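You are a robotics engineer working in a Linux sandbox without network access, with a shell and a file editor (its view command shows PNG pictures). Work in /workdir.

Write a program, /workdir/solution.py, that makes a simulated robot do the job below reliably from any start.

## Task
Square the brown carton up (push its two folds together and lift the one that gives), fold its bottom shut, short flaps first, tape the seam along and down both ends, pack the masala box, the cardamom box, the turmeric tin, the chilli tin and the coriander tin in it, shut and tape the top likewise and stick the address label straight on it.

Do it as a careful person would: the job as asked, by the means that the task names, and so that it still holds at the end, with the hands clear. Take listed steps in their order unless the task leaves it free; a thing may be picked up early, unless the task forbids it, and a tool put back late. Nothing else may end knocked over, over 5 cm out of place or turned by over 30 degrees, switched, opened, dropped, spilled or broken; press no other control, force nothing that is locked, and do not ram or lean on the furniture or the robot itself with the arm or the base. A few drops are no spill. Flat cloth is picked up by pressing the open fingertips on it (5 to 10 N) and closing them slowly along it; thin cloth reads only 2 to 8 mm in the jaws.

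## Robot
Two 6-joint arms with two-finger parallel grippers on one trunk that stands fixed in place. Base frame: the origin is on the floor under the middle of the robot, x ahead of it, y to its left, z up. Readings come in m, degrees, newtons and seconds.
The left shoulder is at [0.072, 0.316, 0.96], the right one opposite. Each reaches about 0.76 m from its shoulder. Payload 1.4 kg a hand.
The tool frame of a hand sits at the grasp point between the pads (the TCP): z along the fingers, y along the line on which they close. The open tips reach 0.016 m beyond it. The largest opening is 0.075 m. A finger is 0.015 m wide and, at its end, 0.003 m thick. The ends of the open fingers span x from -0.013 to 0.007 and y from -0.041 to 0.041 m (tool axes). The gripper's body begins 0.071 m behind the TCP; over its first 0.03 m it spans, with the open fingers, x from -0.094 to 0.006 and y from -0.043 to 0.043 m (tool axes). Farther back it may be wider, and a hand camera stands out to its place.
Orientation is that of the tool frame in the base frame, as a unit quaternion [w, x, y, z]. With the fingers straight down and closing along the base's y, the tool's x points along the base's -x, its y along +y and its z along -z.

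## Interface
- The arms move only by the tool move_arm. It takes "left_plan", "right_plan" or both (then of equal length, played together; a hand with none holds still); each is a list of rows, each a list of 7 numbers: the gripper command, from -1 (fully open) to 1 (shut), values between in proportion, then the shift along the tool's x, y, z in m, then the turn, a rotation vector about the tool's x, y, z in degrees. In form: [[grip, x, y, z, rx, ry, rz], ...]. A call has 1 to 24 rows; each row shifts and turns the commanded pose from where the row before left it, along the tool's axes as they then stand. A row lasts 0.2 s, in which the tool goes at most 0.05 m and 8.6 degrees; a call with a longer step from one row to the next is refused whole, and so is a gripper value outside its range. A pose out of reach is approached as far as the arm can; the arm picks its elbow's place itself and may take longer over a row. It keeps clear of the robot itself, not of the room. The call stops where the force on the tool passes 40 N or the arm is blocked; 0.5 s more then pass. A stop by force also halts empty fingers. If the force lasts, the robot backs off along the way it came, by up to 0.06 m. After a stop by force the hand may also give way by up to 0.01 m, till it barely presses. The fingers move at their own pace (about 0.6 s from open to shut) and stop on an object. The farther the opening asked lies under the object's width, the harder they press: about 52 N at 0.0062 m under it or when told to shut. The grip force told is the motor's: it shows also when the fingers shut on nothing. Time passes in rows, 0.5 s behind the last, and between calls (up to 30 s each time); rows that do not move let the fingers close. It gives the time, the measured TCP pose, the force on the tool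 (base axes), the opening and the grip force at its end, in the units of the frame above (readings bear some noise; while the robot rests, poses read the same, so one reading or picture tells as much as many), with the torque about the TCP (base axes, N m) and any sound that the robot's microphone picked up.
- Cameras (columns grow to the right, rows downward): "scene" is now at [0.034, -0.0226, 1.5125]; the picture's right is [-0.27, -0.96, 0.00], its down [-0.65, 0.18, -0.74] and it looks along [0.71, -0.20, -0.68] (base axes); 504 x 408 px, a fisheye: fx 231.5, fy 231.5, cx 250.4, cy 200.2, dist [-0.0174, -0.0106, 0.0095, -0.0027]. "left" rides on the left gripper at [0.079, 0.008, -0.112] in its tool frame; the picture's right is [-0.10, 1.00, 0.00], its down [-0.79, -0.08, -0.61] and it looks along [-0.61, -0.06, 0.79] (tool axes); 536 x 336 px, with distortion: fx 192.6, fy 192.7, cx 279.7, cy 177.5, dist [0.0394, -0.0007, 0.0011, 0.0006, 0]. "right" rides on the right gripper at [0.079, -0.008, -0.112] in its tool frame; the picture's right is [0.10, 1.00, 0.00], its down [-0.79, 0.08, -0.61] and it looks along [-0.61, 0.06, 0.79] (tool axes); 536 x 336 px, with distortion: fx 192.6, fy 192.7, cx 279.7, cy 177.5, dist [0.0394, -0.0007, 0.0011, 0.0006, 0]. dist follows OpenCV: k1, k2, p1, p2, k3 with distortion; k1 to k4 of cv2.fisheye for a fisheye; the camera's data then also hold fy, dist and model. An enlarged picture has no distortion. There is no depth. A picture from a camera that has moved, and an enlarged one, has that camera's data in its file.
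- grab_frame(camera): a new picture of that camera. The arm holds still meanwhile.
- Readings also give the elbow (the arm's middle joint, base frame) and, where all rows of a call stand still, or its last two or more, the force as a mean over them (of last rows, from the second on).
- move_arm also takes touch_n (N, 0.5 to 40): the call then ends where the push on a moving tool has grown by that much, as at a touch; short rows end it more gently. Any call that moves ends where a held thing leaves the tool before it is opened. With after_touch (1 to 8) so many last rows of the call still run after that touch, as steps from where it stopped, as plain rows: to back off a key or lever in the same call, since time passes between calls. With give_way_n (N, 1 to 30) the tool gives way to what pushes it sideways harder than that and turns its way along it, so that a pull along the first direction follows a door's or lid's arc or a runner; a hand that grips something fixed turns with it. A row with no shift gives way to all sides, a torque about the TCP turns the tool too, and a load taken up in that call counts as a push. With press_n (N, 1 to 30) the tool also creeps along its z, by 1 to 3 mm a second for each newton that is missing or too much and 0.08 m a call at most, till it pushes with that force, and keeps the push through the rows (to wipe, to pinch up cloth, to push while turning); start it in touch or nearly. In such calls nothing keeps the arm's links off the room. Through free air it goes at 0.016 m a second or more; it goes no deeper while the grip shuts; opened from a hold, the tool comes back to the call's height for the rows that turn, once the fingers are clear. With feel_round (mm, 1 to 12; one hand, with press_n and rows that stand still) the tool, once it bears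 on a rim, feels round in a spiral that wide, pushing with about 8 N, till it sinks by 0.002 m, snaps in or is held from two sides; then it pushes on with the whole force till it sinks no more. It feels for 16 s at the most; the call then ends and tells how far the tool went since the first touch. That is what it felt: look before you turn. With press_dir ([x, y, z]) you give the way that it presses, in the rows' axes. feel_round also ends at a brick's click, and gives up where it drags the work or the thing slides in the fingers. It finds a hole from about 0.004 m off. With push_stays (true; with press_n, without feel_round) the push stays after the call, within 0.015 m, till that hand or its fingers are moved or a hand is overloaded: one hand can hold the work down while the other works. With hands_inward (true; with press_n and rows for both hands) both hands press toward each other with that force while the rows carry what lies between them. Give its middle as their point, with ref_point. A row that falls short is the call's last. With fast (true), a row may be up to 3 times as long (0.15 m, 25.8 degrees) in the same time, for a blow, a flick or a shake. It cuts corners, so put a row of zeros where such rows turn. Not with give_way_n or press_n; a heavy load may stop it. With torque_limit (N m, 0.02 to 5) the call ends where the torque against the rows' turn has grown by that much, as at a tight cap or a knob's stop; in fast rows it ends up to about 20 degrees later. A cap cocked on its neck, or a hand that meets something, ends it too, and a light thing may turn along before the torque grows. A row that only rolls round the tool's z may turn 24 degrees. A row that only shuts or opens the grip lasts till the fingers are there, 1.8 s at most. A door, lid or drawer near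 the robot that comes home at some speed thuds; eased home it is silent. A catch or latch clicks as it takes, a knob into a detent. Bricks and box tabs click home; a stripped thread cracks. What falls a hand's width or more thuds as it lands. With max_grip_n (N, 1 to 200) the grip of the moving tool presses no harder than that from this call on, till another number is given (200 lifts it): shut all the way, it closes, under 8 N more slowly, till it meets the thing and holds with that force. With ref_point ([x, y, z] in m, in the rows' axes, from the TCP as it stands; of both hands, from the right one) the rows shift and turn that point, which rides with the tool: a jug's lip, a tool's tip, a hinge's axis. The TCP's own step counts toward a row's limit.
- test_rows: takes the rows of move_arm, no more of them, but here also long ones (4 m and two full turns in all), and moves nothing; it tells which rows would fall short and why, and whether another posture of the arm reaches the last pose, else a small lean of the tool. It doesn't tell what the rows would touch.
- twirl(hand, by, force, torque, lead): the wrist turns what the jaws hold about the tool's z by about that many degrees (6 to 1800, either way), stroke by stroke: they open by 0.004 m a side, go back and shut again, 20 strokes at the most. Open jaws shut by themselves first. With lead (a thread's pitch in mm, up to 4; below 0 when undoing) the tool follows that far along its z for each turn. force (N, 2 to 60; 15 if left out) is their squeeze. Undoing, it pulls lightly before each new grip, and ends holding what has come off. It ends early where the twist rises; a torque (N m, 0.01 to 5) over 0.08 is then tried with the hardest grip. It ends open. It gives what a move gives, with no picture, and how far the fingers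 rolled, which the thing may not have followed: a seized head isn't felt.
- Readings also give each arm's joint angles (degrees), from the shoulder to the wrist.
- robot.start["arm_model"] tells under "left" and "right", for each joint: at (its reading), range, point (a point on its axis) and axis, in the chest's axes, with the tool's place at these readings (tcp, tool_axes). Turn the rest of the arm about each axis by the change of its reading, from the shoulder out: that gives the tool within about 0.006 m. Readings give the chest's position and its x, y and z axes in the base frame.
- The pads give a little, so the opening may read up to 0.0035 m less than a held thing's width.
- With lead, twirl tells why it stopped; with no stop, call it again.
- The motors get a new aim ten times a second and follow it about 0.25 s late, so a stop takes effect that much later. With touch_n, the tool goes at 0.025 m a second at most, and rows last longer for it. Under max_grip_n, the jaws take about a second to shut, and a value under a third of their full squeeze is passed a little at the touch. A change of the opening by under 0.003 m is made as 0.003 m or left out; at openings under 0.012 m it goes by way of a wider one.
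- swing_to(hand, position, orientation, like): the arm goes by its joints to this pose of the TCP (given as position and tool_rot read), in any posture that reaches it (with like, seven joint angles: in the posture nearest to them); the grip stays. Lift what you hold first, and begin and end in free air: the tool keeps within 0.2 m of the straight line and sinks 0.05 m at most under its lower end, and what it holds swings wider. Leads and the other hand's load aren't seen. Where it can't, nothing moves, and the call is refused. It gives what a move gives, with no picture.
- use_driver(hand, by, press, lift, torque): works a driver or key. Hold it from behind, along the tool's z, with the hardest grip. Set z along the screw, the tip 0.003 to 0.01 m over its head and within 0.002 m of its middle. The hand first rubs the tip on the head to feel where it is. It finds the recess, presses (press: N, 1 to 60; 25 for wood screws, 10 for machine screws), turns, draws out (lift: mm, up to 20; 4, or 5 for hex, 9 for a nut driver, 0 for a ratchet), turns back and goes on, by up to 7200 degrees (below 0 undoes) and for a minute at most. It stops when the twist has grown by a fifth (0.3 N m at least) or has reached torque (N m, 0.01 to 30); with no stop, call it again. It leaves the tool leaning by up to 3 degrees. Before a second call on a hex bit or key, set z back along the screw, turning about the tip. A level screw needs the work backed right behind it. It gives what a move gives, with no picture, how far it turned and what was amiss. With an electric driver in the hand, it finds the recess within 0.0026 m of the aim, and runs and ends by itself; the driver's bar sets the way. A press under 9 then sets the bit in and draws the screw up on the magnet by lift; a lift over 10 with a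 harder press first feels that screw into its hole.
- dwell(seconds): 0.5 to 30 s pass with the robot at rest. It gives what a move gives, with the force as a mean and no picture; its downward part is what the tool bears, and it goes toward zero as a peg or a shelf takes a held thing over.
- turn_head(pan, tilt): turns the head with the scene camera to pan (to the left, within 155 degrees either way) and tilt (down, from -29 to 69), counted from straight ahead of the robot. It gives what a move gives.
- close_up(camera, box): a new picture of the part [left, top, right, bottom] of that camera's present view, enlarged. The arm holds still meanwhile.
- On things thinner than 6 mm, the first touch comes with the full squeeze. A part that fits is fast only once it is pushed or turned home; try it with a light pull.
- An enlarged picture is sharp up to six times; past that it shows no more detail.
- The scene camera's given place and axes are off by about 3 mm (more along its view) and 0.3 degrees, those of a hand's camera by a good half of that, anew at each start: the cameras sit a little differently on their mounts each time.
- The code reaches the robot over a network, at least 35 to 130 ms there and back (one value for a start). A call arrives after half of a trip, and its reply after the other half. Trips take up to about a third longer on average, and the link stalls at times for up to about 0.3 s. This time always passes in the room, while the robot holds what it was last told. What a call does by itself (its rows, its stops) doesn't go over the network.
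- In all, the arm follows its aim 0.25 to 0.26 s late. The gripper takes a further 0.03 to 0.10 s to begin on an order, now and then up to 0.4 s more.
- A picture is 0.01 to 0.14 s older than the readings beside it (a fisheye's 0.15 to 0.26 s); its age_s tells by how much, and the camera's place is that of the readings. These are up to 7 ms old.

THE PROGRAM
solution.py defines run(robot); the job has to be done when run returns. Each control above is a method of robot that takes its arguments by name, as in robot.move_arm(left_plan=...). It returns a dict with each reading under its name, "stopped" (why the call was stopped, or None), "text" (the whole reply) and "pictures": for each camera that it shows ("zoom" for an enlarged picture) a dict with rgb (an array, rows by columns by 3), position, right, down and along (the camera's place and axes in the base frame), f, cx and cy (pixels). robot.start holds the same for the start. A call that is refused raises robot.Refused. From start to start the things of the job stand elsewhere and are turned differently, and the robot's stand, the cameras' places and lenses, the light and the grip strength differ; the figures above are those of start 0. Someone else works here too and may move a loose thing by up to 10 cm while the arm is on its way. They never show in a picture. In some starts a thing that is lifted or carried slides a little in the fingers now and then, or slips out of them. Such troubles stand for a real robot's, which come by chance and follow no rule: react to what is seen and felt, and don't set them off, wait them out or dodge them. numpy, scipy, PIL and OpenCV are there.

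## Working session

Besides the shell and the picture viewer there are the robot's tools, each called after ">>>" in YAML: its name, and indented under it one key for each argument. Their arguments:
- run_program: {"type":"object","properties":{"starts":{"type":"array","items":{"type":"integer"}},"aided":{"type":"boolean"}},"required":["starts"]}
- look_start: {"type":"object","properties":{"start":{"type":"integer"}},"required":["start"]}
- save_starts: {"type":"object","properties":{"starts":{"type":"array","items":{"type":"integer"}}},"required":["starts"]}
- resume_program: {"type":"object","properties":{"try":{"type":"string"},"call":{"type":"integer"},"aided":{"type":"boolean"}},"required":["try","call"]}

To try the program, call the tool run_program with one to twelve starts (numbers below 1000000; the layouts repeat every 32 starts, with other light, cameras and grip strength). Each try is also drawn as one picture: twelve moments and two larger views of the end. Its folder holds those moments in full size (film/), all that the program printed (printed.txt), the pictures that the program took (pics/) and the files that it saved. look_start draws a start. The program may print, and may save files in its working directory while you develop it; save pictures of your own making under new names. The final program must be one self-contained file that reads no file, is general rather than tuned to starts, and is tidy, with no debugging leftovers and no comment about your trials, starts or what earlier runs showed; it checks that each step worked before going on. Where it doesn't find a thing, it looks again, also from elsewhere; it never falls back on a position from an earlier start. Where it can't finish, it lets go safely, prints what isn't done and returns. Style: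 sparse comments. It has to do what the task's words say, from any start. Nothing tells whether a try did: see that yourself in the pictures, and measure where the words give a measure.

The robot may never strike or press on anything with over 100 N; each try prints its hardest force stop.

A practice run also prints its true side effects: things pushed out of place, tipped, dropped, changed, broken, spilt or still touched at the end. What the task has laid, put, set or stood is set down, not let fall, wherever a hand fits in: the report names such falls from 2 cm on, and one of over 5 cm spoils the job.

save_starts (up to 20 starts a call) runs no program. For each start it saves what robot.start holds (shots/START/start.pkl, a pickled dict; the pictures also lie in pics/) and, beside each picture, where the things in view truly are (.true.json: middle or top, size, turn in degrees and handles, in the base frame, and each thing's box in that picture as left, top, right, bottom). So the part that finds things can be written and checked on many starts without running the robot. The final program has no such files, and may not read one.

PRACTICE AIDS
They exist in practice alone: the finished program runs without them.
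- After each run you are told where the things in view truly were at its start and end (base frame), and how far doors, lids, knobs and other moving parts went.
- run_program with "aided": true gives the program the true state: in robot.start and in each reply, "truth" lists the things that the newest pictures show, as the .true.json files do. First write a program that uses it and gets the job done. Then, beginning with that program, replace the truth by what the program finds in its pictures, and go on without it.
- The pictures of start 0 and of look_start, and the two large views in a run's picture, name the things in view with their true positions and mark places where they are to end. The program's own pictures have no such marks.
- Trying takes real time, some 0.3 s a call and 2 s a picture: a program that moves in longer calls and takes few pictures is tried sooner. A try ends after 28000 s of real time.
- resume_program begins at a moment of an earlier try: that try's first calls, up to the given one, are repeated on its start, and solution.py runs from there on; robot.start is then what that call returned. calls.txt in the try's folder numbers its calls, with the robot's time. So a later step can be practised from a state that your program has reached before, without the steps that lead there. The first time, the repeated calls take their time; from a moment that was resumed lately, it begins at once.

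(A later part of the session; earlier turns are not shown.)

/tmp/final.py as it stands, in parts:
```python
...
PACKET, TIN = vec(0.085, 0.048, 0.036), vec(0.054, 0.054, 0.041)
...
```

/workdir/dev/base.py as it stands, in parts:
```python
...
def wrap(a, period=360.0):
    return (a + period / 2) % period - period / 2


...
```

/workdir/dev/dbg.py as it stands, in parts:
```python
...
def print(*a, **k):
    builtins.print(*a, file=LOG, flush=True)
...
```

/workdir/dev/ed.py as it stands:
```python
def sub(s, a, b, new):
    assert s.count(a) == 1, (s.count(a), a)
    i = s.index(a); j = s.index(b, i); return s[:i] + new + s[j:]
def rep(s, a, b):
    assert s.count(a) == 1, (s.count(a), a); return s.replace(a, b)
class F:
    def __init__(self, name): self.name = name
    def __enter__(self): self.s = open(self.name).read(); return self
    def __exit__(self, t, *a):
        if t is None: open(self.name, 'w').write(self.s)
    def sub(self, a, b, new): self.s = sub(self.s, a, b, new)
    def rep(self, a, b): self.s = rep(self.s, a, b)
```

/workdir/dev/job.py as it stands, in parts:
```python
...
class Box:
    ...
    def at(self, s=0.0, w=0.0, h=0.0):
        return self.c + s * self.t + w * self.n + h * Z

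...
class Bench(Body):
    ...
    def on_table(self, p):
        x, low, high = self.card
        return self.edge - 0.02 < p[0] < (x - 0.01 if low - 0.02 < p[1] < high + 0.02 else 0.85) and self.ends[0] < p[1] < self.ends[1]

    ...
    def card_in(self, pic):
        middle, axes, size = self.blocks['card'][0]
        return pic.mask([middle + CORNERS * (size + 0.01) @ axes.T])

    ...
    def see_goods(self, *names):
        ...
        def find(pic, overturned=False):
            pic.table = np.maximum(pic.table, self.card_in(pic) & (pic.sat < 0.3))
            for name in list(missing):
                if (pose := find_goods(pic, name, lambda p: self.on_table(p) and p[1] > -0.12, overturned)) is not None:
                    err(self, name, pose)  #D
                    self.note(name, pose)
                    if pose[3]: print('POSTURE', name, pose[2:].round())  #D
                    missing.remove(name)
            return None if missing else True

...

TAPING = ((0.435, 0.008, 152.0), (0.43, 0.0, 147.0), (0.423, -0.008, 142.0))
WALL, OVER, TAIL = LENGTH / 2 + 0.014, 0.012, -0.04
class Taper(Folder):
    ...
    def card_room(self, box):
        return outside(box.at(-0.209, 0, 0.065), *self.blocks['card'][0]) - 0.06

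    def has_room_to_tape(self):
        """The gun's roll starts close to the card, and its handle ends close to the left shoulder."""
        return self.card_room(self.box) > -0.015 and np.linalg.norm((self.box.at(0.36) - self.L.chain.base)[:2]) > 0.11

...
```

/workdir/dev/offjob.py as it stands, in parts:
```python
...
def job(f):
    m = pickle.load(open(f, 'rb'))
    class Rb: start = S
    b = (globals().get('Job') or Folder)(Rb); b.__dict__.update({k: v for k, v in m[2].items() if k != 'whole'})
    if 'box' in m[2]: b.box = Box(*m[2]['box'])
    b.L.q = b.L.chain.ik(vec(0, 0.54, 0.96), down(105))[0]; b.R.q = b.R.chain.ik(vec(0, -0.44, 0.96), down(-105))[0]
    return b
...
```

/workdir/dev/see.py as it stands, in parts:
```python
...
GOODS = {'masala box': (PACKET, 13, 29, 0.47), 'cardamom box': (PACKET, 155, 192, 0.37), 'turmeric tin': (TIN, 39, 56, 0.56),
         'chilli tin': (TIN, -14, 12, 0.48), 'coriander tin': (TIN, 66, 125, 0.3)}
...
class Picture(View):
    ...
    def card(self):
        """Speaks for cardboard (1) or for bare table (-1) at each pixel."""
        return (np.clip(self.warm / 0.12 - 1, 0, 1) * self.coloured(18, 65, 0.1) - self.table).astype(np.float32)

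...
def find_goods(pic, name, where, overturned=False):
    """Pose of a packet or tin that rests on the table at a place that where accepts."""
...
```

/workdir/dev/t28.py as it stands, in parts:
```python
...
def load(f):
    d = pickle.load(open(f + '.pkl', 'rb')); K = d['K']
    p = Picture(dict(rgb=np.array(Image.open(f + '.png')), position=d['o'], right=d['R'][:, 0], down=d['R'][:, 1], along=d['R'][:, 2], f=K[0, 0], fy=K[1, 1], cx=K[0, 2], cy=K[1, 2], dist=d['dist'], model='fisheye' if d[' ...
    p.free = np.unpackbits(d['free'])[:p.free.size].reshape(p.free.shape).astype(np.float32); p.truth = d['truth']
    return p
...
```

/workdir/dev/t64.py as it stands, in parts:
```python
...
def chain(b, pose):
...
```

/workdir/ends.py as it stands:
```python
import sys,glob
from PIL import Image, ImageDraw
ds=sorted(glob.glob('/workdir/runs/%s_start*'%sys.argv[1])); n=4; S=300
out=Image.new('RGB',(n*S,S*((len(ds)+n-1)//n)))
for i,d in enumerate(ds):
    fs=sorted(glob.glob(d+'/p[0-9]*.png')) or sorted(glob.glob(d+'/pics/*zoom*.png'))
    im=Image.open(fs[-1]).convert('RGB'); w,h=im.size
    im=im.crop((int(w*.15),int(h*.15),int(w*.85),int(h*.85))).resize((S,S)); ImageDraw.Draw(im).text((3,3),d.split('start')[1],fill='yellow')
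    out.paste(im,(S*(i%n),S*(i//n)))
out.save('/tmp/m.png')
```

```bash
cd /workdir/dev; cp job.py old/job_c23.py; cp see.py old/see_c23.py; python3 - <<'EOF'
from ed import *
with F('job.py') as f:
    f.rep("(0.423, -0.008, 142.0))", "(0.416, -0.013, 146.0))")
    f.rep('''        """The gun's roll starts close to the card, and its handle ends close to the left shoulder."""
        return self.card_room(self.box) > -0.015 and np.linalg.norm((self.box.at(0.36) - self.L.chain.base)[:2]) > 0.11''',
'''        """The gun's roll starts close to the card, and its handle ends close to the left arm."""
        box = self.box
        return self.card_room(box) > -0.015 and box.at(0.3)[1] < 0.178 and np.linalg.norm((box.at(0.36) - self.L.chain.base)[:2]) > 0.11''')
    f.rep("pic.table = np.maximum(pic.table, self.card_in(pic) & (pic.sat < 0.3))", "pic.table = np.maximum(pic.table, 0.6 * (self.card_in(pic) & (pic.sat < 0.3)))")
EOF
cat > t106.py <<'EOF'
from t28 import *
import os,re
bad=0;n=0
for d in sorted(glob.glob('/workdir/runs/15[0-8]_start*')):
    mk=glob.glob(d+'/mark_*_survey.pkl')
    if not mk: continue
    b=job(mk[0])
    for f in sorted(glob.glob(d+'/p*_see_goods.png')+glob.glob(d+'/p*_peer.png')):
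        tr=pickle.load(open(f[:-4]+'.pkl','rb'))['truth']
        near=[t for t in (tr or []) if t['name'] in GOODS and t['centre'][0]>b.card[0]-0.11 and b.card[1]-0.06<t['centre'][1]<b.card[2]+0.08 and t['foot_top_z'][0]<0.743]
        if not near: continue
        for t in near:
            out=[]
            for w in (1,0.6):
                pic=load(f[:-4]); pic.table=np.maximum(pic.table, w*(b.card_in(pic)&(pic.sat<0.3)))
                p=find_goods(pic,t['name'],lambda p:b.on_table(p) and p[1]>-0.12)
                out.append(None if p is None else (round(1000*np.linalg.norm(p[:2]-t['centre'][:2])), round(wrap(p[2]-t['yaw'],180)) if 'box' in t['name'] else p[3]))
            print(f[14:],t['name'],out)
EOF
timeout 550 python3 t106.py | tail -50
```

```text
153_start246/p016_see_goods.png turmeric tin [(8, np.float64(90.0)), (10, np.float64(90.0))]
153_start247/p002_see_goods.png cardamom box [(2, 1), (2, 1)]
153_start248/p002_see_goods.png cardamom box [(1, 0), (1, 0)]
153_start248/p002_see_goods.png coriander tin [(3, np.float64(0.0)), (4, np.float64(0.0))]
153_start248/p017_see_goods.png cardamom box [(0, 0), (0, 0)]
153_start248/p017_see_goods.png coriander tin [(1, np.float64(0.0)), (5, np.float64(0.0))]
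153_start248/p050_see_goods.png cardamom box [(1, 0), (1, 0)]
153_start248/p057_see_goods.png cardamom box [(1, -2), (1, -2)]
153_start249/p002_see_goods.png cardamom box [(2, -1), (3, 0)]
153_start250/p002_see_goods.png cardamom box [(2, 0), (2, 0)]
153_start252/p002_see_goods.png coriander tin [(3, np.float64(0.0)), (4, np.float64(0.0))]
155_start408/p002_see_goods.png cardamom box [(3, -1), (3, -1)]
155_start408/p002_see_goods.png coriander tin [(4, np.float64(0.0)), (4, np.float64(0.0))]
155_start408/p048_see_goods.png cardamom box [(3, 5), (3, 5)]
155_start408/p052_see_goods.png cardamom box [(5, -2), (5, -2)]
155_start409/p002_see_goods.png cardamom box [(3, -1), (3, -1)]
155_start410/p002_see_goods.png cardamom box [(5, -3), (5, -3)]
155_start412/p002_see_goods.png coriander tin [(3, np.float64(0.0)), (3, np.float64(0.0))]
155_start414/p002_see_goods.png coriander tin [(4, np.float64(0.0)), (4, np.float64(0.0))]
155_start415/p002_see_goods.png turmeric tin [(2, np.float64(0.0)), (1, np.float64(0.0))]
155_start416/p002_see_goods.png coriander tin [(14, np.float64(90.0)), (14, np.float64(90.0))]
158_start421/p002_see_goods.png coriander tin [(2, np.float64(0.0)), (2, np.float64(0.0))]
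158_start421/p048_see_goods.png coriander tin [(4, np.float64(0.0)), (4, np.float64(0.0))]
158_start421/p052_see_goods.png coriander tin [(3, np.float64(0.0)), (3, np.float64(0.0))]
158_start421/p056_see_goods.png coriander tin [(2, np.float64(0.0)), (2, np.float64(0.0))]
158_start421/p060_see_goods.png coriander tin [(3, np.float64(0.0)), (3, np.float64(0.0))]
158_start421/p064_see_goods.png coriander tin [(2, np.float64(0.0)), (2, np.float64(0.0))]
158_start423/p002_see_goods.png cardamom box [(1, 1), (1, 1)]
158_start423/p050_see_goods.png masala box [None, None]
158_start423/p051_see_goods.png masala box [None, None]
158_start423/p052_see_goods.png masala box [None, None]
158_start423/p053_see_goods.png masala box [None, None]
158_start423/p054_peer.png masala box [None, (9, -1)]
158_start423/p055_peer.png masala box [None, (5, 0)]
158_start423/p056_see_goods.png masala box [None, None]
158_start423/p057_see_goods.png masala box [None, None]
158_start423/p058_see_goods.png masala box [None, None]
158_start423/p059_see_goods.png masala box [None, None]
158_start424/p002_see_goods.png cardamom box [(2, 1), (2, 1)]
158_start424/p002_see_goods.png coriander tin [(2, np.float64(0.0)), (2, np.float64(0.0))]
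158_start425/p002_see_goods.png masala box [(5, 1), (5, 1)]
158_start427/p002_see_goods.png cardamom box [(4, 3), (4, 3)]
158_start446/p002_see_goods.png coriander tin [(3, np.float64(0.0)), (2, np.float64(0.0))]
158_start469/p002_see_goods.png chilli tin [(0, np.float64(0.0)), (2, np.float64(0.0))]
158_start469/p050_see_goods.png chilli tin [(1, np.float64(0.0)), (3, np.float64(0.0))]
158_start469/p054_see_goods.png chilli tin [(1, np.float64(0.0)), (3, np.float64(0.0))]
158_start469/p057_see_goods.png chilli tin [(2, np.float64(0.0)), (2, np.float64(0.0))]
158_start469/p060_see_goods.png chilli tin [(2, np.float64(0.0)), (2, np.float64(0.0))]
158_start469/p064_see_goods.png chilli tin [(2, np.float64(0.0)), (2, np.float64(0.0))]
158_start469/p068_see_goods.png chilli tin [(4, np.float64(0.0)), (4, np.float64(0.0))]
```

```bash
cd /workdir/dev; python3 - <<'EOF'
from ed import *
with F('job.py') as f:
    f.rep('''            pic.table = np.maximum(pic.table, 0.6 * (self.card_in(pic) & (pic.sat < 0.3)))
            for name in list(missing):
''','''            bare, card = pic.table, self.card_in(pic) & (pic.sat < 0.3)
            for name in list(missing):
                pic.table = np.maximum(bare, card * (0.6 if GOODS[name][0] is PACKET else 1))
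''')
EOF
grep -n "POSTURE\|coriander" /workdir/runs/155_start416/log.txt | cut -c1-160 | head; grep -l POSTURE /workdir/runs/15[0-8]*/log.txt
```

```text
2:seen coriander tin 670,104 82,90 err -14,-1 47.2 
3:POSTURE coriander tin [82. 90.]
11:hover coriander tin 40 8 9 0
176:POSTURE on end
185:POSTURE upright
243:slot coriander tin 25,0 4
244:hover coriander tin 16 -2 4 0
248:   inside coriander tin 2,2,1 43 8
/workdir/runs/150_start154/log.txt
/workdir/runs/150_start155/log.txt
/workdir/runs/150_start157/log.txt
/workdir/runs/150_start159/log.txt
/workdir/runs/150_start160/log.txt
/workdir/runs/150_start161/log.txt
/workdir/runs/150_start163/log.txt
/workdir/runs/150_start164/log.txt
/workdir/runs/150_start165/log.txt
/workdir/runs/150_start166/log.txt
/workdir/runs/150_start194/log.txt
/workdir/runs/151_start167/log.txt
/workdir/runs/151_start168/log.txt
/workdir/runs/151_start169/log.txt
/workdir/runs/151_start171/log.txt
/workdir/runs/151_start172/log.txt
/workdir/runs/151_start174/log.txt
/workdir/runs/151_start175/log.txt
/workdir/runs/151_start176/log.txt
/workdir/runs/151_start177/log.txt
/workdir/runs/151_start198/log.txt
/workdir/runs/151_start202/log.txt
/workdir/runs/151_start222/log.txt
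/workdir/runs/152_start230/log.txt
/workdir/runs/152_start231/log.txt
/workdir/runs/152_start232/log.txt
/workdir/runs/152_start233/log.txt
/workdir/runs/152_start234/log.txt
/workdir/runs/152_start235/log.txt
/workdir/runs/152_start236/log.txt
/workdir/runs/152_start237/log.txt
/workdir/runs/152_start238/log.txt
/workdir/runs/152_start239/log.txt
/workdir/runs/152_start240/log.txt
/workdir/runs/152_start241/log.txt
/workdir/runs/153_start240/log.txt
/workdir/runs/153_start242/log.txt
/workdir/runs/153_start243/log.txt
/workdir/runs/153_start244/log.txt
/workdir/runs/153_start245/log.txt
/workdir/runs/153_start246/log.txt
/workdir/runs/153_start247/log.txt
/workdir/runs/153_start248/log.txt
/workdir/runs/153_start249/log.txt
/workdir/runs/153_start250/log.txt
/workdir/runs/153_start251/log.txt
/workdir/runs/153_start252/log.txt
/workdir/runs/155_start408/log.txt
/workdir/runs/155_start409/log.txt
/workdir/runs/155_start410/log.txt
/workdir/runs/155_start411/log.txt
/workdir/runs/155_start412/log.txt
/workdir/runs/155_start413/log.txt
/workdir/runs/155_start414/log.txt
/workdir/runs/155_start415/log.txt
/workdir/runs/155_start416/log.txt
/workdir/runs/155_start417/log.txt
/workdir/runs/155_start418/log.txt
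/workdir/runs/155_start419/log.txt
/workdir/runs/158_start420/log.txt
/workdir/runs/158_start421/log.txt
/workdir/runs/158_start422/log.txt
/workdir/runs/158_start423/log.txt
/workdir/runs/158_start424/log.txt
/workdir/runs/158_start425/log.txt
/workdir/runs/158_start426/log.txt
/workdir/runs/158_start427/log.txt
/workdir/runs/158_start445/log.txt
/workdir/runs/158_start446/log.txt
/workdir/runs/158_start450/log.txt
/workdir/runs/158_start469/log.txt
```

View /workdir/runs/155_start416/p002_see_goods.png

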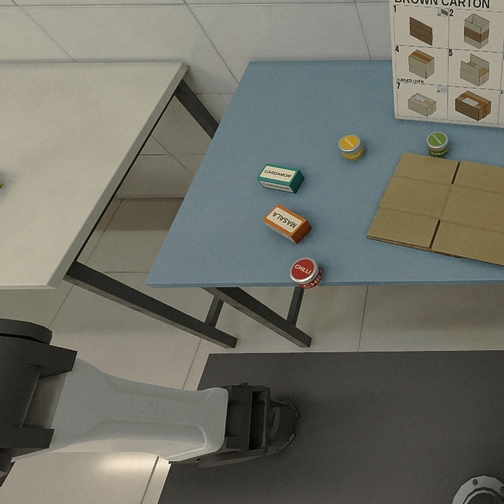

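```bash
cd /workdir; for f in runs/1[45]*/log.txt; do head -9 $f | grep -H --label=$f "POSTURE.*tin"; done; cd dev; ./upto stick_label
```

```text
runs/148_start150/log.txt:POSTURE turmeric tin [90. 90.]
runs/148_start173/log.txt:POSTURE coriander tin [100.  90.]
runs/151_start168/log.txt:POSTURE coriander tin [77. 90.]
runs/152_start237/log.txt:POSTURE coriander tin [110.  90.]
runs/153_start246/log.txt:POSTURE turmeric tin [92. 90.]
runs/155_start416/log.txt:POSTURE coriander tin [82. 90.]
```

>>> run_program:
  starts: [522,554,586,618,518,550]
  aided: true

```text
start 522: the program ran to its end; ended at 1527 s after 734 calls; force stops 0; side effects: none; picture: runs/159_start522/film.png
truly, at the start (base frame, m): brown carton middle [0.299, 0.005, 0.742], turned -86.0 degrees; masala box middle [0.45, 0.351, 0.758], turned 169.0 degrees; brown carton inside top [0.254, 0.002, 0.818], turned -86.0 degrees; cardamom box middle [0.447, 0.221, 0.758], turned -93.0 degrees; turmeric tin middle [0.349, 0.209, 0.76], turned 146.0 degrees; chilli tin middle [0.287, 0.407, 0.76], turned -92.0 degrees; coriander tin middle [0.589, 0.303, 0.76], turned 146.0 degrees; address label middle [0.345, -0.5, 0.815], turned -75.0 degrees; brown carton back wall middle [0.309, -0.144, 0.751], turned to 178.0 degrees (shut 90.0, open 0.0); brown carton front bottom flap middle [0.21, -0.001, 0.742], turned to 0.0 degrees (shut 90.0, open 0.0); brown carton left wall middle [0.297, 0.04, 0.748], turned to 2.0 degrees (shut 90.0, open 0.0); brown carton back bottom flap middle [0.221, -0.15, 0.751], turned to 0.0 degrees (shut 90.0, open 0.0); brown carton left bottom flap middle [0.212, 0.034, 0.748], turned to 0.0 degrees (shut 90.0, open 0.0); brown carton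 front top flap middle [0.388, 0.011, 0.742], turned to 0.0 degrees (shut 90.0, open 0.0); brown carton back top flap middle [0.398, -0.138, 0.751], turned to 0.0 degrees (shut 90.0, open 0.0); brown carton left top flap middle [0.381, 0.046, 0.748], turned to 0.0 degrees (shut 90.0, open 0.0)
truly, at the end (base frame, m): brown carton middle [0.395, 0.079, 0.792], turned 28.0 degrees; coriander tin middle [0.411, 0.005, 0.766], turned 174.0 degrees; address label middle [0.441, -0.012, 0.845], turned -62.0 degrees; label feeder middle [0.37, -0.494, 0.777], turned -75.0 degrees
truly, parts that move: brown carton back wall turns from 90 (shut) to 0 (open) degrees: 178 at the start, 45 to 178 on the way, 92.2 at the end; brown carton front bottom flap turns from 90 (shut) to 0 (open) degrees: 0 at the start, -3.7 to 90.5 on the way, 90.2 at the end; brown carton left wall turns from 90 (shut) to 0 (open) degrees: 2 at the start, 2 to 135 on the way, 87.8 at the end; brown carton back bottom flap turns from 90 (shut) to 0 (open) degrees: 0 at the start, -24.7 to 90.5 on the way, 90 at the end; brown carton left bottom flap turns from 90 (shut) to 0 (open) degrees: 0 at the start, 0 to 172 on the way, 89.7 at the end; brown carton front top flap turns from 90 (shut) to 0 (open) degrees: 0 at the start, -72.8 to 90.3 on the way, 90.3 at the end; brown carton back top flap turns from 90 (shut) to 0 (open) degrees: 0 at the start, -79.1 to 90.3 on the way, 90.3 at the end; brown carton left top flap turns from 90 (shut) to 0 (open) degrees: 0 at the start, -74.5 to 113.2 on the way, 90 at the end

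start 554: the program ran to its end; ended at 1477 s after 719 calls; force stops 0; side effects: none; picture: runs/159_start554/film.png
truly, at the start (base frame, m): brown carton middle [0.299, 0.005, 0.742], turned -86.0 degrees; masala box middle [0.45, 0.351, 0.758], turned 169.0 degrees; brown carton inside top [0.254, 0.002, 0.818], turned -86.0 degrees; cardamom box middle [0.447, 0.221, 0.758], turned -93.0 degrees; turmeric tin middle [0.349, 0.209, 0.76], turned 146.0 degrees; chilli tin middle [0.287, 0.407, 0.76], turned -92.0 degrees; coriander tin middle [0.589, 0.303, 0.76], turned 146.0 degrees; address label middle [0.345, -0.5, 0.815], turned -75.0 degrees; brown carton left wall middle [0.297, 0.04, 0.748], turned to 2.0 degrees (shut 90.0, open 0.0); brown carton front bottom flap middle [0.21, -0.001, 0.742], turned to 0.0 degrees (shut 90.0, open 0.0); brown carton left bottom flap middle [0.212, 0.034, 0.748], turned to 0.0 degrees (shut 90.0, open 0.0); brown carton back wall middle [0.309, -0.144, 0.751], turned to 178.0 degrees (shut 90.0, open 0.0); brown carton back bottom flap middle [0.221, -0.15, 0.751], turned to 0.0 degrees (shut 90.0, open 0.0); brown carton front top flap middle [0.388, 0.011, 0.742], turned to 0.0 degrees (shut 90.0, open 0.0); brown carton left top flap middle [0.381, 0.046, 0.748], turned to 0.0 degrees (shut 90.0, open 0.0); brown carton back top flap middle [0.398, -0.138, 0.751], turned to 0.0 degrees (shut 90.0, open 0.0)
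truly, at the end (base frame, m): brown carton middle [0.394, 0.077, 0.792], turned 30.0 degrees; coriander tin middle [0.416, 0.002, 0.766], turned 175.0 degrees; address label middle [0.438, -0.011, 0.845], turned -60.0 degrees; label feeder middle [0.37, -0.494, 0.777], turned -75.0 degrees
truly, parts that move: brown carton left wall turns from 90 (shut) to 0 (open) degrees: 2 at the start, 2 to 135 on the way, 87.4 at the end; brown carton front bottom flap turns from 90 (shut) to 0 (open) degrees: 0 at the start, -4.4 to 90.5 on the way, 90.2 at the end; brown carton left bottom flap turns from 90 (shut) to 0 (open) degrees: 0 at the start, 0 to 172 on the way, 89.7 at the end; brown carton back wall turns from 90 (shut) to 0 (open) degrees: 178 at the start, 45 to 178 on the way, 92.6 at the end; brown carton back bottom flap turns from 90 (shut) to 0 (open) degrees: 0 at the start, -26.2 to 90.5 on the way, 90 at the end; brown carton front top flap turns from 90 (shut) to 0 (open) degrees: 0 at the start, -71.5 to 90.3 on the way, 90.2 at the end; brown carton left top flap turns from 90 (shut) to 0 (open) degrees: 0 at the start, -75 to 113.1 on the way, 89.9 at the end; brown carton back top flap turns from 90 (shut) to 0 (open) degrees: 0 at the start, -81.4 to 90.3 on the way, 90.2 at the end

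start 586: the program ran to its end; ended at 1511 s after 722 calls; force stops 0; side effects: none; picture: runs/159_start586/film.png
truly, at the start (base frame, m): brown carton middle [0.299, 0.005, 0.742], turned -86.0 degrees; masala box middle [0.449, 0.351, 0.758], turned 169.0 degrees; brown carton inside top [0.254, 0.002, 0.818], turned -86.0 degrees; cardamom box middle [0.447, 0.221, 0.758], turned -93.0 degrees; turmeric tin middle [0.349, 0.209, 0.76], turned 146.0 degrees; chilli tin middle [0.287, 0.407, 0.76], turned -92.0 degrees; coriander tin middle [0.589, 0.303, 0.76], turned 146.0 degrees; address label middle [0.345, -0.5, 0.815], turned -75.0 degrees; brown carton left wall middle [0.297, 0.04, 0.748], turned to 2.0 degrees (shut 90.0, open 0.0); brown carton front bottom flap middle [0.21, -0.001, 0.742], turned to 0.0 degrees (shut 90.0, open 0.0); brown carton left bottom flap middle [0.212, 0.034, 0.748], turned to 0.0 degrees (shut 90.0, open 0.0); brown carton back wall middle [0.309, -0.144, 0.751], turned to 178.0 degrees (shut 90.0, open 0.0); brown carton back bottom flap middle [0.221, -0.15, 0.751], turned to 0.0 degrees (shut 90.0, open 0.0); brown carton left top flap middle [0.381, 0.046, 0.748], turned to 0.0 degrees (shut 90.0, open 0.0); brown carton front top flap middle [0.388, 0.011, 0.742], turned to 0.0 degrees (shut 90.0, open 0.0); brown carton back top flap middle [0.398, -0.138, 0.751], turned to 0.0 degrees (shut 90.0, open 0.0)
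truly, at the end (base frame, m): brown carton middle [0.394, 0.074, 0.792], turned 29.0 degrees; coriander tin middle [0.408, -0.005, 0.767], turned 175.0 degrees; address label middle [0.443, -0.018, 0.845], turned -61.0 degrees; label feeder middle [0.37, -0.494, 0.777], turned -75.0 degrees
truly, parts that move: brown carton left wall turns from 90 (shut) to 0 (open) degrees: 2 at the start, 2 to 135 on the way, 87.5 at the end; brown carton front bottom flap turns from 90 (shut) to 0 (open) degrees: 0 at the start, -5 to 90.5 on the way, 90.2 at the end; brown carton left bottom flap turns from 90 (shut) to 0 (open) degrees: 0 at the start, 0 to 172 on the way, 89.7 at the end; brown carton back wall turns from 90 (shut) to 0 (open) degrees: 178 at the start, 45 to 178 on the way, 92.5 at the end; brown carton back bottom flap turns from 90 (shut) to 0 (open) degrees: 0 at the start, -17.5 to 90.5 on the way, 90 at the end; brown carton left top flap turns from 90 (shut) to 0 (open) degrees: 0 at the start, -78.2 to 114.2 on the way, 89.9 at the end; brown carton front top flap turns from 90 (shut) to 0 (open) degrees: 0 at the start, -72.8 to 90.3 on the way, 90.3 at the end; brown carton back top flap turns from 90 (shut) to 0 (open) degrees: 0 at the start, -76.5 to 90.3 on the way, 90.2 at the end

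start 618: the program ran to its end; ended at 1564 s after 742 calls; force stops 0; side effects: none; picture: runs/159_start618/film.png
truly, at the start (base frame, m): brown carton middle [0.299, 0.005, 0.742], turned -86.0 degrees; masala box middle [0.45, 0.351, 0.758], turned 169.0 degrees; brown carton inside top [0.254, 0.002, 0.818], turned -86.0 degrees; cardamom box middle [0.447, 0.221, 0.758], turned -93.0 degrees; turmeric tin middle [0.349, 0.209, 0.76], turned 146.0 degrees; chilli tin middle [0.287, 0.407, 0.76], turned -92.0 degrees; coriander tin middle [0.589, 0.303, 0.76], turned 146.0 degrees; address label middle [0.345, -0.5, 0.815], turned -75.0 degrees; brown carton back wall middle [0.309, -0.144, 0.751], turned to 178.0 degrees (shut 90.0, open 0.0); brown carton front bottom flap middle [0.21, -0.001, 0.742], turned to 0.0 degrees (shut 90.0, open 0.0); brown carton back bottom flap middle [0.221, -0.15, 0.751], turned to 0.0 degrees (shut 90.0, open 0.0); brown carton left wall middle [0.297, 0.04, 0.748], turned to 2.0 degrees (shut 90.0, open 0.0); brown carton left bottom flap middle [0.212, 0.034, 0.748], turned to 0.0 degrees (shut 90.0, open 0.0); brown carton front top flap middle [0.388, 0.011, 0.742], turned to 0.0 degrees (shut 90.0, open 0.0); brown carton back top flap middle [0.398, -0.138, 0.751], turned to 0.0 degrees (shut 90.0, open 0.0); brown carton left top flap middle [0.381, 0.046, 0.748], turned to 0.0 degrees (shut 90.0, open 0.0)
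truly, at the end (base frame, m): brown carton middle [0.393, 0.076, 0.792], turned 30.0 degrees; coriander tin middle [0.41, -0.003, 0.767], turned 174.0 degrees; address label middle [0.441, -0.013, 0.845], turned -60.0 degrees; label feeder middle [0.37, -0.494, 0.777], turned -75.0 degrees
truly, parts that move: brown carton back wall turns from 90 (shut) to 0 (open) degrees: 178 at the start, 45 to 178 on the way, 92.5 at the end; brown carton front bottom flap turns from 90 (shut) to 0 (open) degrees: 0 at the start, -5.3 to 90.5 on the way, 90.2 at the end; brown carton back bottom flap turns from 90 (shut) to 0 (open) degrees: 0 at the start, -26.8 to 90.5 on the way, 90 at the end; brown carton left wall turns from 90 (shut) to 0 (open) degrees: 2 at the start, 2 to 135 on the way, 87.5 at the end; brown carton left bottom flap turns from 90 (shut) to 0 (open) degrees: 0 at the start, 0 to 172 on the way, 89.7 at the end; brown carton front top flap turns from 90 (shut) to 0 (open) degrees: 0 at the start, -75 to 90.3 on the way, 90.2 at the end; brown carton back top flap turns from 90 (shut) to 0 (open) degrees: 0 at the start, -79.3 to 90.3 on the way, 90.2 at the end; brown carton left top flap turns from 90 (shut) to 0 (open) degrees: 0 at the start, -72.4 to 115.8 on the way, 89.9 at the end

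start 518: the program ran to its end; ended at 1523 s after 743 calls; force stops 0; side effects: none; picture: runs/159_start518/film.png
truly, at the start (base frame, m): brown carton middle [0.405, -0.033, 0.742], turned -95.0 degrees; masala box middle [0.421, 0.157, 0.758], turned -46.0 degrees; brown carton inside top [0.36, -0.029, 0.818], turned -95.0 degrees; cardamom box middle [0.546, 0.301, 0.758], turned 69.0 degrees; turmeric tin middle [0.3, 0.215, 0.76], turned 57.0 degrees; chilli tin middle [0.431, 0.343, 0.76], turned -167.0 degrees; coriander tin middle [0.564, 0.181, 0.76], turned -154.0 degrees; address label middle [0.433, -0.562, 0.815], turned -62.0 degrees; brown carton back bottom flap middle [0.302, -0.174, 0.751], turned to 0.0 degrees (shut 90.0, open 0.0); brown carton back wall middle [0.391, -0.183, 0.751], turned to 178.0 degrees (shut 90.0, open 0.0); brown carton front bottom flap middle [0.316, -0.025, 0.742], turned to 0.0 degrees (shut 90.0, open 0.0); brown carton left bottom flap middle [0.324, 0.01, 0.748], turned to 0.0 degrees (shut 90.0, open 0.0); brown carton left wall middle [0.408, 0.002, 0.748], turned to 2.0 degrees (shut 90.0, open 0.0); brown carton back top flap middle [0.479, -0.191, 0.751], turned to 0.0 degrees (shut 90.0, open 0.0); brown carton front top flap middle [0.493, -0.042, 0.742], turned to 0.0 degrees (shut 90.0, open 0.0); brown carton left top flap middle [0.493, -0.006, 0.748], turned to 0.0 degrees (shut 90.0, open 0.0)
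truly, at the end (base frame, m): brown carton middle [0.402, 0.055, 0.792], turned 34.0 degrees; coriander tin middle [0.427, -0.021, 0.766], turned -107.0 degrees; address label middle [0.461, -0.029, 0.845], turned -56.0 degrees
truly, parts that move: brown carton back bottom flap turns from 90 (shut) to 0 (open) degrees: 0 at the start, -30.3 to 90.5 on the way, 90 at the end; brown carton back wall turns from 90 (shut) to 0 (open) degrees: 178 at the start, 45 to 178 on the way, 92.6 at the end; brown carton front bottom flap turns from 90 (shut) to 0 (open) degrees: 0 at the start, -3.7 to 90.5 on the way, 90 at the end; brown carton left bottom flap turns from 90 (shut) to 0 (open) degrees: 0 at the start, -0.3 to 172 on the way, 89.7 at the end; brown carton left wall turns from 90 (shut) to 0 (open) degrees: 2 at the start, 2 to 135 on the way, 87.4 at the end; brown carton back top flap turns from 90 (shut) to 0 (open) degrees: 0 at the start, -80.1 to 90.3 on the way, 90.3 at the end; brown carton front top flap turns from 90 (shut) to 0 (open) degrees: 0 at the start, -73.2 to 90.3 on the way, 90.3 at the end; brown carton left top flap turns from 90 (shut) to 0 (open) degrees: 0 at the start, -75 to 119.3 on the way, 90 at the end

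start 550: the program ran to its end; ended at 1547 s after 752 calls; force stops 1, the hardest at 40 N; side effects: none; picture: runs/159_start550/film.png
truly, at the start (base frame, m): brown carton middle [0.405, -0.033, 0.742], turned -95.0 degrees; masala box middle [0.421, 0.157, 0.758], turned -46.0 degrees; brown carton inside top [0.36, -0.029, 0.818], turned -95.0 degrees; cardamom box middle [0.546, 0.301, 0.758], turned 69.0 degrees; turmeric tin middle [0.3, 0.215, 0.76], turned 57.0 degrees; chilli tin middle [0.431, 0.343, 0.76], turned -167.0 degrees; coriander tin middle [0.564, 0.181, 0.76], turned -154.0 degrees; brown carton front bottom flap middle [0.316, -0.025, 0.742], turned to 0.0 degrees (shut 90.0, open 0.0); brown carton left bottom flap middle [0.324, 0.01, 0.748], turned to 0.0 degrees (shut 90.0, open 0.0); brown carton back bottom flap middle [0.302, -0.174, 0.751], turned to 0.0 degrees (shut 90.0, open 0.0); brown carton left wall middle [0.408, 0.002, 0.748], turned to 2.0 degrees (shut 90.0, open 0.0); brown carton back wall middle [0.391, -0.183, 0.751], turned to 178.0 degrees (shut 90.0, open 0.0); brown carton front top flap middle [0.493, -0.042, 0.742], turned to 0.0 degrees (shut 90.0, open 0.0); brown carton left top flap middle [0.493, -0.006, 0.748], turned to 0.0 degrees (shut 90.0, open 0.0); brown carton back top flap middle [0.479, -0.191, 0.751], turned to 0.0 degrees (shut 90.0, open 0.0); red tape gun middle [0.388, -0.381, 0.769], turned 2.0 degrees
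truly, at the end (base frame, m): brown carton middle [0.416, 0.061, 0.792], turned 25.0 degrees; coriander tin middle [0.428, -0.017, 0.766], turned -117.0 degrees; address label middle [0.454, -0.032, 0.845], turned -66.0 degrees
truly, parts that move: brown carton front bottom flap turns from 90 (shut) to 0 (open) degrees: 0 at the start, -5.3 to 90.5 on the way, 90 at the end; brown carton left bottom flap turns from 90 (shut) to 0 (open) degrees: 0 at the start, 0 to 172 on the way, 89.7 at the end; brown carton back bottom flap turns from 90 (shut) to 0 (open) degrees: 0 at the start, -29.8 to 90.5 on the way, 90 at the end; brown carton left wall turns from 90 (shut) to 0 (open) degrees: 2 at the start, 2 to 135 on the way, 87.5 at the end; brown carton back wall turns from 90 (shut) to 0 (open) degrees: 178 at the start, 45 to 178 on the way, 92.5 at the end; brown carton front top flap turns from 90 (shut) to 0 (open) degrees: 0 at the start, -74.3 to 90.3 on the way, 90.2 at the end; brown carton left top flap turns from 90 (shut) to 0 (open) degrees: 0 at the start, -75.4 to 117.8 on the way, 89.9 at the end; brown carton back top flap turns from 90 (shut) to 0 (open) degrees: 0 at the start, -81.2 to 90.3 on the way, 90.2 at the end
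```

```bash
cd /workdir; ./sm2 159 | cut -c1-700; python3 /tmp/mine.py | grep 159_; grep -h "leant on" runs/159*/log.txt | cut -c1-100 | head -20; python3 ends.py 159
```

```text
## 159_start518 UPSET 1 (left hand): the held thing left the tool; =spread_flaps@422; [t=919.6] left hand out of reach, : row 4 (row 4: the arm would meet the robot's body; short by 0.011 m and 0.0 degrees); UPSET pack_one left hand out of reach,; AGAIN the masala box is not in its place in the carton; [t=932.8] left hand out of reach, : row 4 (row 4: the arm would meet the robot's body; short by 0.014 m and 0.0 degrees); UPSET pack_one left hand out of reach,; AGAIN the masala box is not in its place in the carton; UPSET pack_one the cardamom box has been moved; AGAIN the cardamom box is not in its place in the carton; =stick_label@743
## 159_start522 =shut_bottom@251; [t=576.1] heard: thud; UPSET lay_tape 6 (right hand): the held thing left the tool; AGAIN the seam is not taped; =spread_flaps@422; UPSET pack_one the cardamom box was missed; AGAIN the cardamom box is not in its place in the carton; =tape_seam2@652; UPSET move_gun 8 (right hand): the held thing left the tool; =stick_label@734
## 159_start550 UPSET the turmeric tin has been moved; [t=272.6] STOP 7 (left hand): force at 40 N; UPSET overbend 7 (left hand): force at 40 N; =stick_label@752
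## 159_start554 =stick_label@719
## 159_start586 =stick_label@722
## 159_start618 =stick_label@742
159_start518 top (442, 0, 144) 0.62 [0.199 0.176] lean 0 meet 0 
159_start586 top (419, -11, 144) 0.58 [0.176 0.165] lean 0 meet 0 
159_start522 top (421, -12, 145) 0.58 [0.175 0.16 ] lean 0 meet 0 
159_start550 top (451, -1, 145) 0.62 [0.205 0.171] lean 0 meet 0 
159_start554 top (422, -13, 145) 0.58 [0.176 0.159] lean 0 meet 0 
159_start618 top (419, -13, 145) 0.58 [0.173 0.159] lean 0 meet 0 
159_start586 top (419, -11, 144) 0.58 lean 0 meet 0 
159_start618 top (419, -13, 145) 0.58 lean 0 meet 0 
159_start522 top (421, -12, 145) 0.58 lean 0 meet 0 
159_start554 top (422, -13, 145) 0.58 lean 0 meet 0 
159_start586 bot (433, 2, 149) 0.58 lean 0 meet 0 
159_start618 bot (433, 2, 147) 0.58 lean 0 meet 0 
159_start522 bot (438, 7, 146) 0.58 lean 0 meet 0 
159_start518 top (442, 0, 144) 0.62 lean 0 meet 0 
159_start550 bot (445, 1, 151) 0.62 lean 0 meet 0 
159_start518 bot (447, 4, 155) 0.62 lean 0 meet 0 
159_start554 bot (447, 10, 150) 0.58 lean 0 meet 0 
159_start550 top (451, -1, 145) 0.62 lean 0 meet 0 
   [t=600.9] the right forearm leant on something, up to 13 N: 
   [t=601.9] the right forearm leant on something, up to 16 N: 
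   [t=603.1] the right forearm leant on something, up to 13 N: 
```

View /tmp/m.png

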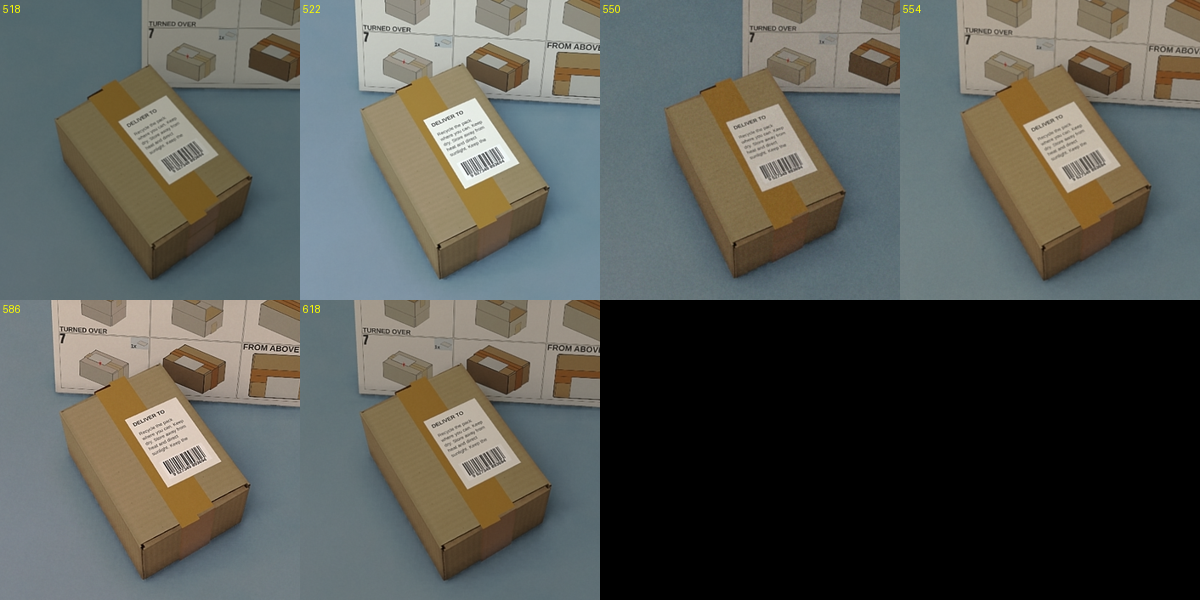

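```bash
cd /workdir; for r in 159_start518 158_start469; do grep -v "^   T:" runs/$r/log.txt | grep -B4 -A8 "meet the robot's body" | cut -c1-190; grep "^table" runs/$r/log.txt; grep -n "put l" runs/$r/log.txt | head -5; done; grep -l "meet the robot's body" runs/1[45]*/log.txt; grep -B6 -A6 "t=600.9" runs/159*/log.txt | cut -c1-170
```

```text
seen box 436,22 151,0,-40,-33,-43,-40 err 1,-4 1.0 90
== spread_flaps @422 t=913 cpu=83
slot masala box -57,-33 1000
hover masala box 20 -1 1 -1
   [t=919.6] left hand out of reach, approached as far as the arm can: row 4 (row 4: the arm would meet the robot's body; short by 0.011 m and 0.0 degrees)
UPSET pack_one left hand out of reach, approached as far as the arm can
seen box 436,20 151,0,-40,-28,-48,-38 err 1,-6 1.0 90
AGAIN the masala box is not in its place in the carton
slot masala box -57,-33 1000
hover masala box 20 0 1 1
   [t=932.8] left hand out of reach, approached as far as the arm can: row 4 (row 4: the arm would meet the robot's body; short by 0.014 m and 0.0 degrees)
UPSET pack_one left hand out of reach, approached as far as the arm can
seen box 436,22 151,0,-40,-32,-42,-40 err 1,-4 1.0 90
AGAIN the masala box is not in its place in the carton
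slot masala box -57,-33 1000
hover masala box 0 0 2 -1
   grip l t947 276,503,769 e 1,0,1 F 0,0,2 gap 47.0
held -1,0 0,-2,-11
   put l t964 467,-32,787 e -2,2,3 F -1,1,6 gap 46.8
table 0.193 [-0.8  0.6] [ 0.62  -0.436  0.008] [ 0.1 -0.3 -2.   0.5 -5.1 -5.6]
15:   put l t93 447,375,769 e -1,0,5 F -4,2,8 gap 52.2
18:   put l t116 506,480,770 e -2,0,5 F -6,-3,6 gap 46.8
21:   put l t139 340,375,768 e -3,0,2 F 0,-1,4 gap 52.6
24:   put l t160 387,463,770 e -1,-2,5 F 0,0,10 gap 52.4
27:   put l t184 269,498,773 e 1,3,7 F 0,0,25 gap 46.8
   inside masala box 1,2,1 0 1
seen box 426,23 150,0,-40,-29,-37,-43 err 2,-1 0.4 90
slot cardamom box -57,33 13
hover cardamom box 20 4 5 -2
   [t=1073.8] left hand out of reach, approached as far as the arm can: row 4 (row 4: the arm would meet the robot's body; short by 0.011 m and 0.0 degrees)
UPSET pack_one left hand out of reach, approached as far as the arm can
seen box 426,23 151,0,-41,-30,-37,-43 err 2,-1 0.5 90
AGAIN the cardamom box is not in its place in the carton
slot cardamom box -57,33 13
hover cardamom box 20 5 5 -2
   [t=1087.3] left hand out of reach, approached as far as the arm can: row 4 (row 4: the arm would meet the robot's body; short by 0.012 m and 0.0 degrees)
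UPSET pack_one left hand out of reach, approached as far as the arm can
seen box 424,19 150,0,-41,-28,-46,-39 err 0,-5 0.5 90
AGAIN the cardamom box is not in its place in the carton
slot cardamom box -57,33 8
hover cardamom box 20 6 6 -2
   grip l t1102 276,482,769 e 3,2,1 F 0,-1,5 gap 48.8
held 8,0 5,1,-14
   put l t1119 498,16,785 e 1,1,5 F -4,3,2 gap 47.9
table 0.189 [-0.596  0.8  ] [ 0.658 -0.036  0.4  ] [-5.   0.6  5.   1.3 -0.2 -1.5]
11:   put l t82 278,478,770 e -1,-2,4 F -2,-1,12 gap 47.2
14:   put l t101 398,526,771 e -1,1,4 F 0,0,6 gap 52.5
222:   put l t1056 464,-29,784 e -3,2,4 F -1,0,2 gap 46.9
241:   put l t1119 498,16,785 e 1,1,5 F -4,3,2 gap 47.9
248:   put l t1156 347,33,787 e -6,7,13 F -2,4,19 gap 52.1
runs/140_start134/log.txt
runs/140_start158/log.txt
runs/142_start136/log.txt
runs/148_start142/log.txt
runs/148_start153/log.txt
runs/150_start190/log.txt
runs/152_start238/log.txt
runs/152_start240/log.txt
runs/158_start469/log.txt
runs/159_start518/log.txt
runs/159_start522/log.txt-seen box 438,1 147,0,90,90,90,90 err 1,0 0.9 90
runs/159_start522/log.txt-raised [0.91 0.73]
runs/159_start522/log.txt-taped [-0.    0.05  0.05  0.02  0.05  0.04 -0.06] -0.02
runs/159_start522/log.txt-AGAIN the seam is not taped
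runs/159_start522/log.txt-gun move [  0.423  -0.166 306.775] [  0.375  -0.24  -40.   ] 0
runs/159_start522/log.txt-gun hover (array([ 3., -0.,  0.]), np.float64(-0.1))
runs/159_start522/log.txt:   [t=600.9] the right forearm leant on something, up to 13 N: 
runs/159_start522/log.txt-   [t=601.9] the right forearm leant on something, up to 16 N: 
runs/159_start522/log.txt-   gun r t602 375,-97,772 e 19,10,6 F -3,-1,7 gap 21.8
runs/159_start522/log.txt-   [t=603.1] the right forearm leant on something, up to 13 N: 
runs/159_start522/log.txt-   laid r t608 296,-202,771 e -3,-3,6 F -2,1,22 gap 21.8
runs/159_start522/log.txt-gun hover (array([ 0., -2.,  0.]), np.float64(-0.2))
runs/159_start522/log.txt-   gun r t631 323,-222,766 e 0,0,-1 F -2,-1,4 gap 21.8
```

```bash
cd /workdir/dev; a=$(grep -n 'def rooms' base.py | cut -d: -f1); sed -n "$((a-3)),$((a+40))p" base.py; grep -n "def balls" -A22 base.py; grep -n "^[A-Z_, ]* = " base.py | cut -c1-220
```

```text
    def other(self, arm):
        return self.R if arm is self.L else self.L

    def rooms(self, arm, Q, gap):
        """How far the arm stays from each thing and from the robot itself, for rows of joint angles."""
        (c, r), other = arm.balls(Q, gap), self.other(arm)
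        return {'other arm': apart(c, r, *other.balls(other.q, other.gap)), 'upper arm': apart(c[:, :-17], r[:-17], c[:, -5:], r[-5:]),
                **{name: np.min([(outside(c, *k) - r)[:, :-2].min(1) for k in blocks], axis=0) for name, blocks in self.blocks.items()}}

    def room(self, arm, Q, gap, ignore=()):
        return np.min([room for name, room in self.rooms(arm, Q, gap).items() if name not in ignore], axis=0)

    def route(self, arm, goal, gap):
        """Joint corners of a short way to the goal. It gives loose things a wide berth and comes at them head on."""
        ends = np.array([arm.q, goal])
        tight, (tips, hands, _, _) = self.rooms(arm, ends, gap), arm.chain.fk(ends)
        berths = [(name, *((0.026, 0.2) if name in FIXTURES else (0.042, 0.5))) for name in tight]

        def rated(way):
            Q = filled(way, 0.07)
            near, rooms = np.linalg.norm(arm.chain.fk(Q)[0][:, None] - tips, axis=2), self.rooms(arm, Q, gap)
            lack = sum(max((np.minimum(wide, (tight[name] - 0.004 + slope * near).min(1)) - rooms[name]).max(), 0) for name, wide, slope in berths)
            return 400 * lack + np.linalg.norm(np.diff(way, axis=0) * SWEEP, axis=1).sum(), lack, way

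        def best_of(vias, *others):
            return min((*others, *(rated(np.array([ends[0], *np.clip(v, low, high), ends[1]])) for v in vias)), key=lambda r: r[0])

        if not rated(ends)[1]:
            return ends
        low, high = (arm.chain.limits + vec(0.12, -0.12)).T
        best = best_of(ends - np.radians([0, a, e, 0, 0, 0]) for a in (0, 10, 25) for e in (0, 15, 30))
        for k in (1, 0):
            offs = tips[k] + np.array([d * unit(way) for d in (0.05, 0.1) for way in (Z, -hands[k][:, 2], 1.01 * Z - hands[k][:, 2])])
            q, margin = arm.chain.ik(offs, np.array([arm.leant(p, hands[k]) for p in offs]))
            best = best_of(((best[2][1], v) if k else (v, best[2][2]) for v in (ends[k], *q[margin > 0])), best)
        for k in range(260):
            if k >= 20 and best[1] < 0.00003 * k:
                break
            moved = self.dice.choice([[1, 0], [0, 1], [1, 1]])[:, None] * self.dice.normal(0, self.dice.choice([0.05, 0.15, 0.4]), 6)
            best = best_of([best[2][1:3] + moved], best)
        self.lack = best[1], k  #D
        return best[2]

    def paced(self, arm, way, gap, step):
171:    def balls(self, Q, gap, loaded=True):
172-        """Centres and radii of balls that cover arm, hand and load, for rows of joint angles."""
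173-        p, R, P, A = self.chain.fk(np.atleast_2d(Q))
174-        hand = np.vstack([hand_spheres(gap), self.load[:None if loaded else 0]])
175-        joints = (p + R @ vec(-0.044, 0, -0.185), P[:, 3], P[:, 2], P[:, 1])
176-        links = [np.linspace(a, b, n, axis=1) for a, b, n in zip(joints, joints[1:], (3, 7, 7))]
177-        motor = joints[0] + 0.062 * self.side * A[:, 4]
178-        centres = np.concatenate([p[:, None] + hand[:, :3] @ R.transpose(0, 2, 1), motor[:, None], *links], axis=1)
179-        return centres, np.r_[hand[:, 3], np.full(18, 0.038)]
180-
181-    def loaded(self, p, R, *pushes):
182-        """The command under which the soft arm rests at p, R while it exerts each (force, at point)."""
183-        q = self.chain.ik(p, R)[0][None]
184-        p0, _, P, A = (v[0] for v in self.chain.fk(q))
185-        tau = sum(np.cross(A, at - P) @ force for force, at in pushes)
186-        p1, R1, _, _ = self.chain.fk(q + tau / STIFFNESS)
187-        return p + p1[0] - p0, R1[0]
188-
189-    def margin(self, p, R):
190-        return self.chain.ik(p, R)[1]
191-
192-    def leant(self, p, R, margin=5):
193-        """R with the fingers leant outward as far as the arm needs to reach p."""
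10:TABLE = 0.74
11:X, Y, Z = np.eye(3)
12:SWEEP = np.array([1.0, 1.0, 0.8, 0.5, 0.5, 0.3])
13:STIFFNESS = np.array([350.0, 350.0, 350.0, 10.0, 11.0, 10.0])
14:AXES = ('right', 'down', 'along')
15:SAG = np.array([-0.0014, 0.0, -0.0002])
16:FIXTURES = ('other arm', 'upper arm', 'trunk', 'table', 'wall', 'card', 'unseen')
89:            R = R @ (np.eye(3) + np.sin(a) * K + (1 - np.cos(a)) * (K @ K))
97:        M = R @ flat.T
317:            Q = filled(way, 0.07)
343:        Q = filled(way, 0.025)
354:            R = a.leant(p, R, 0)
```

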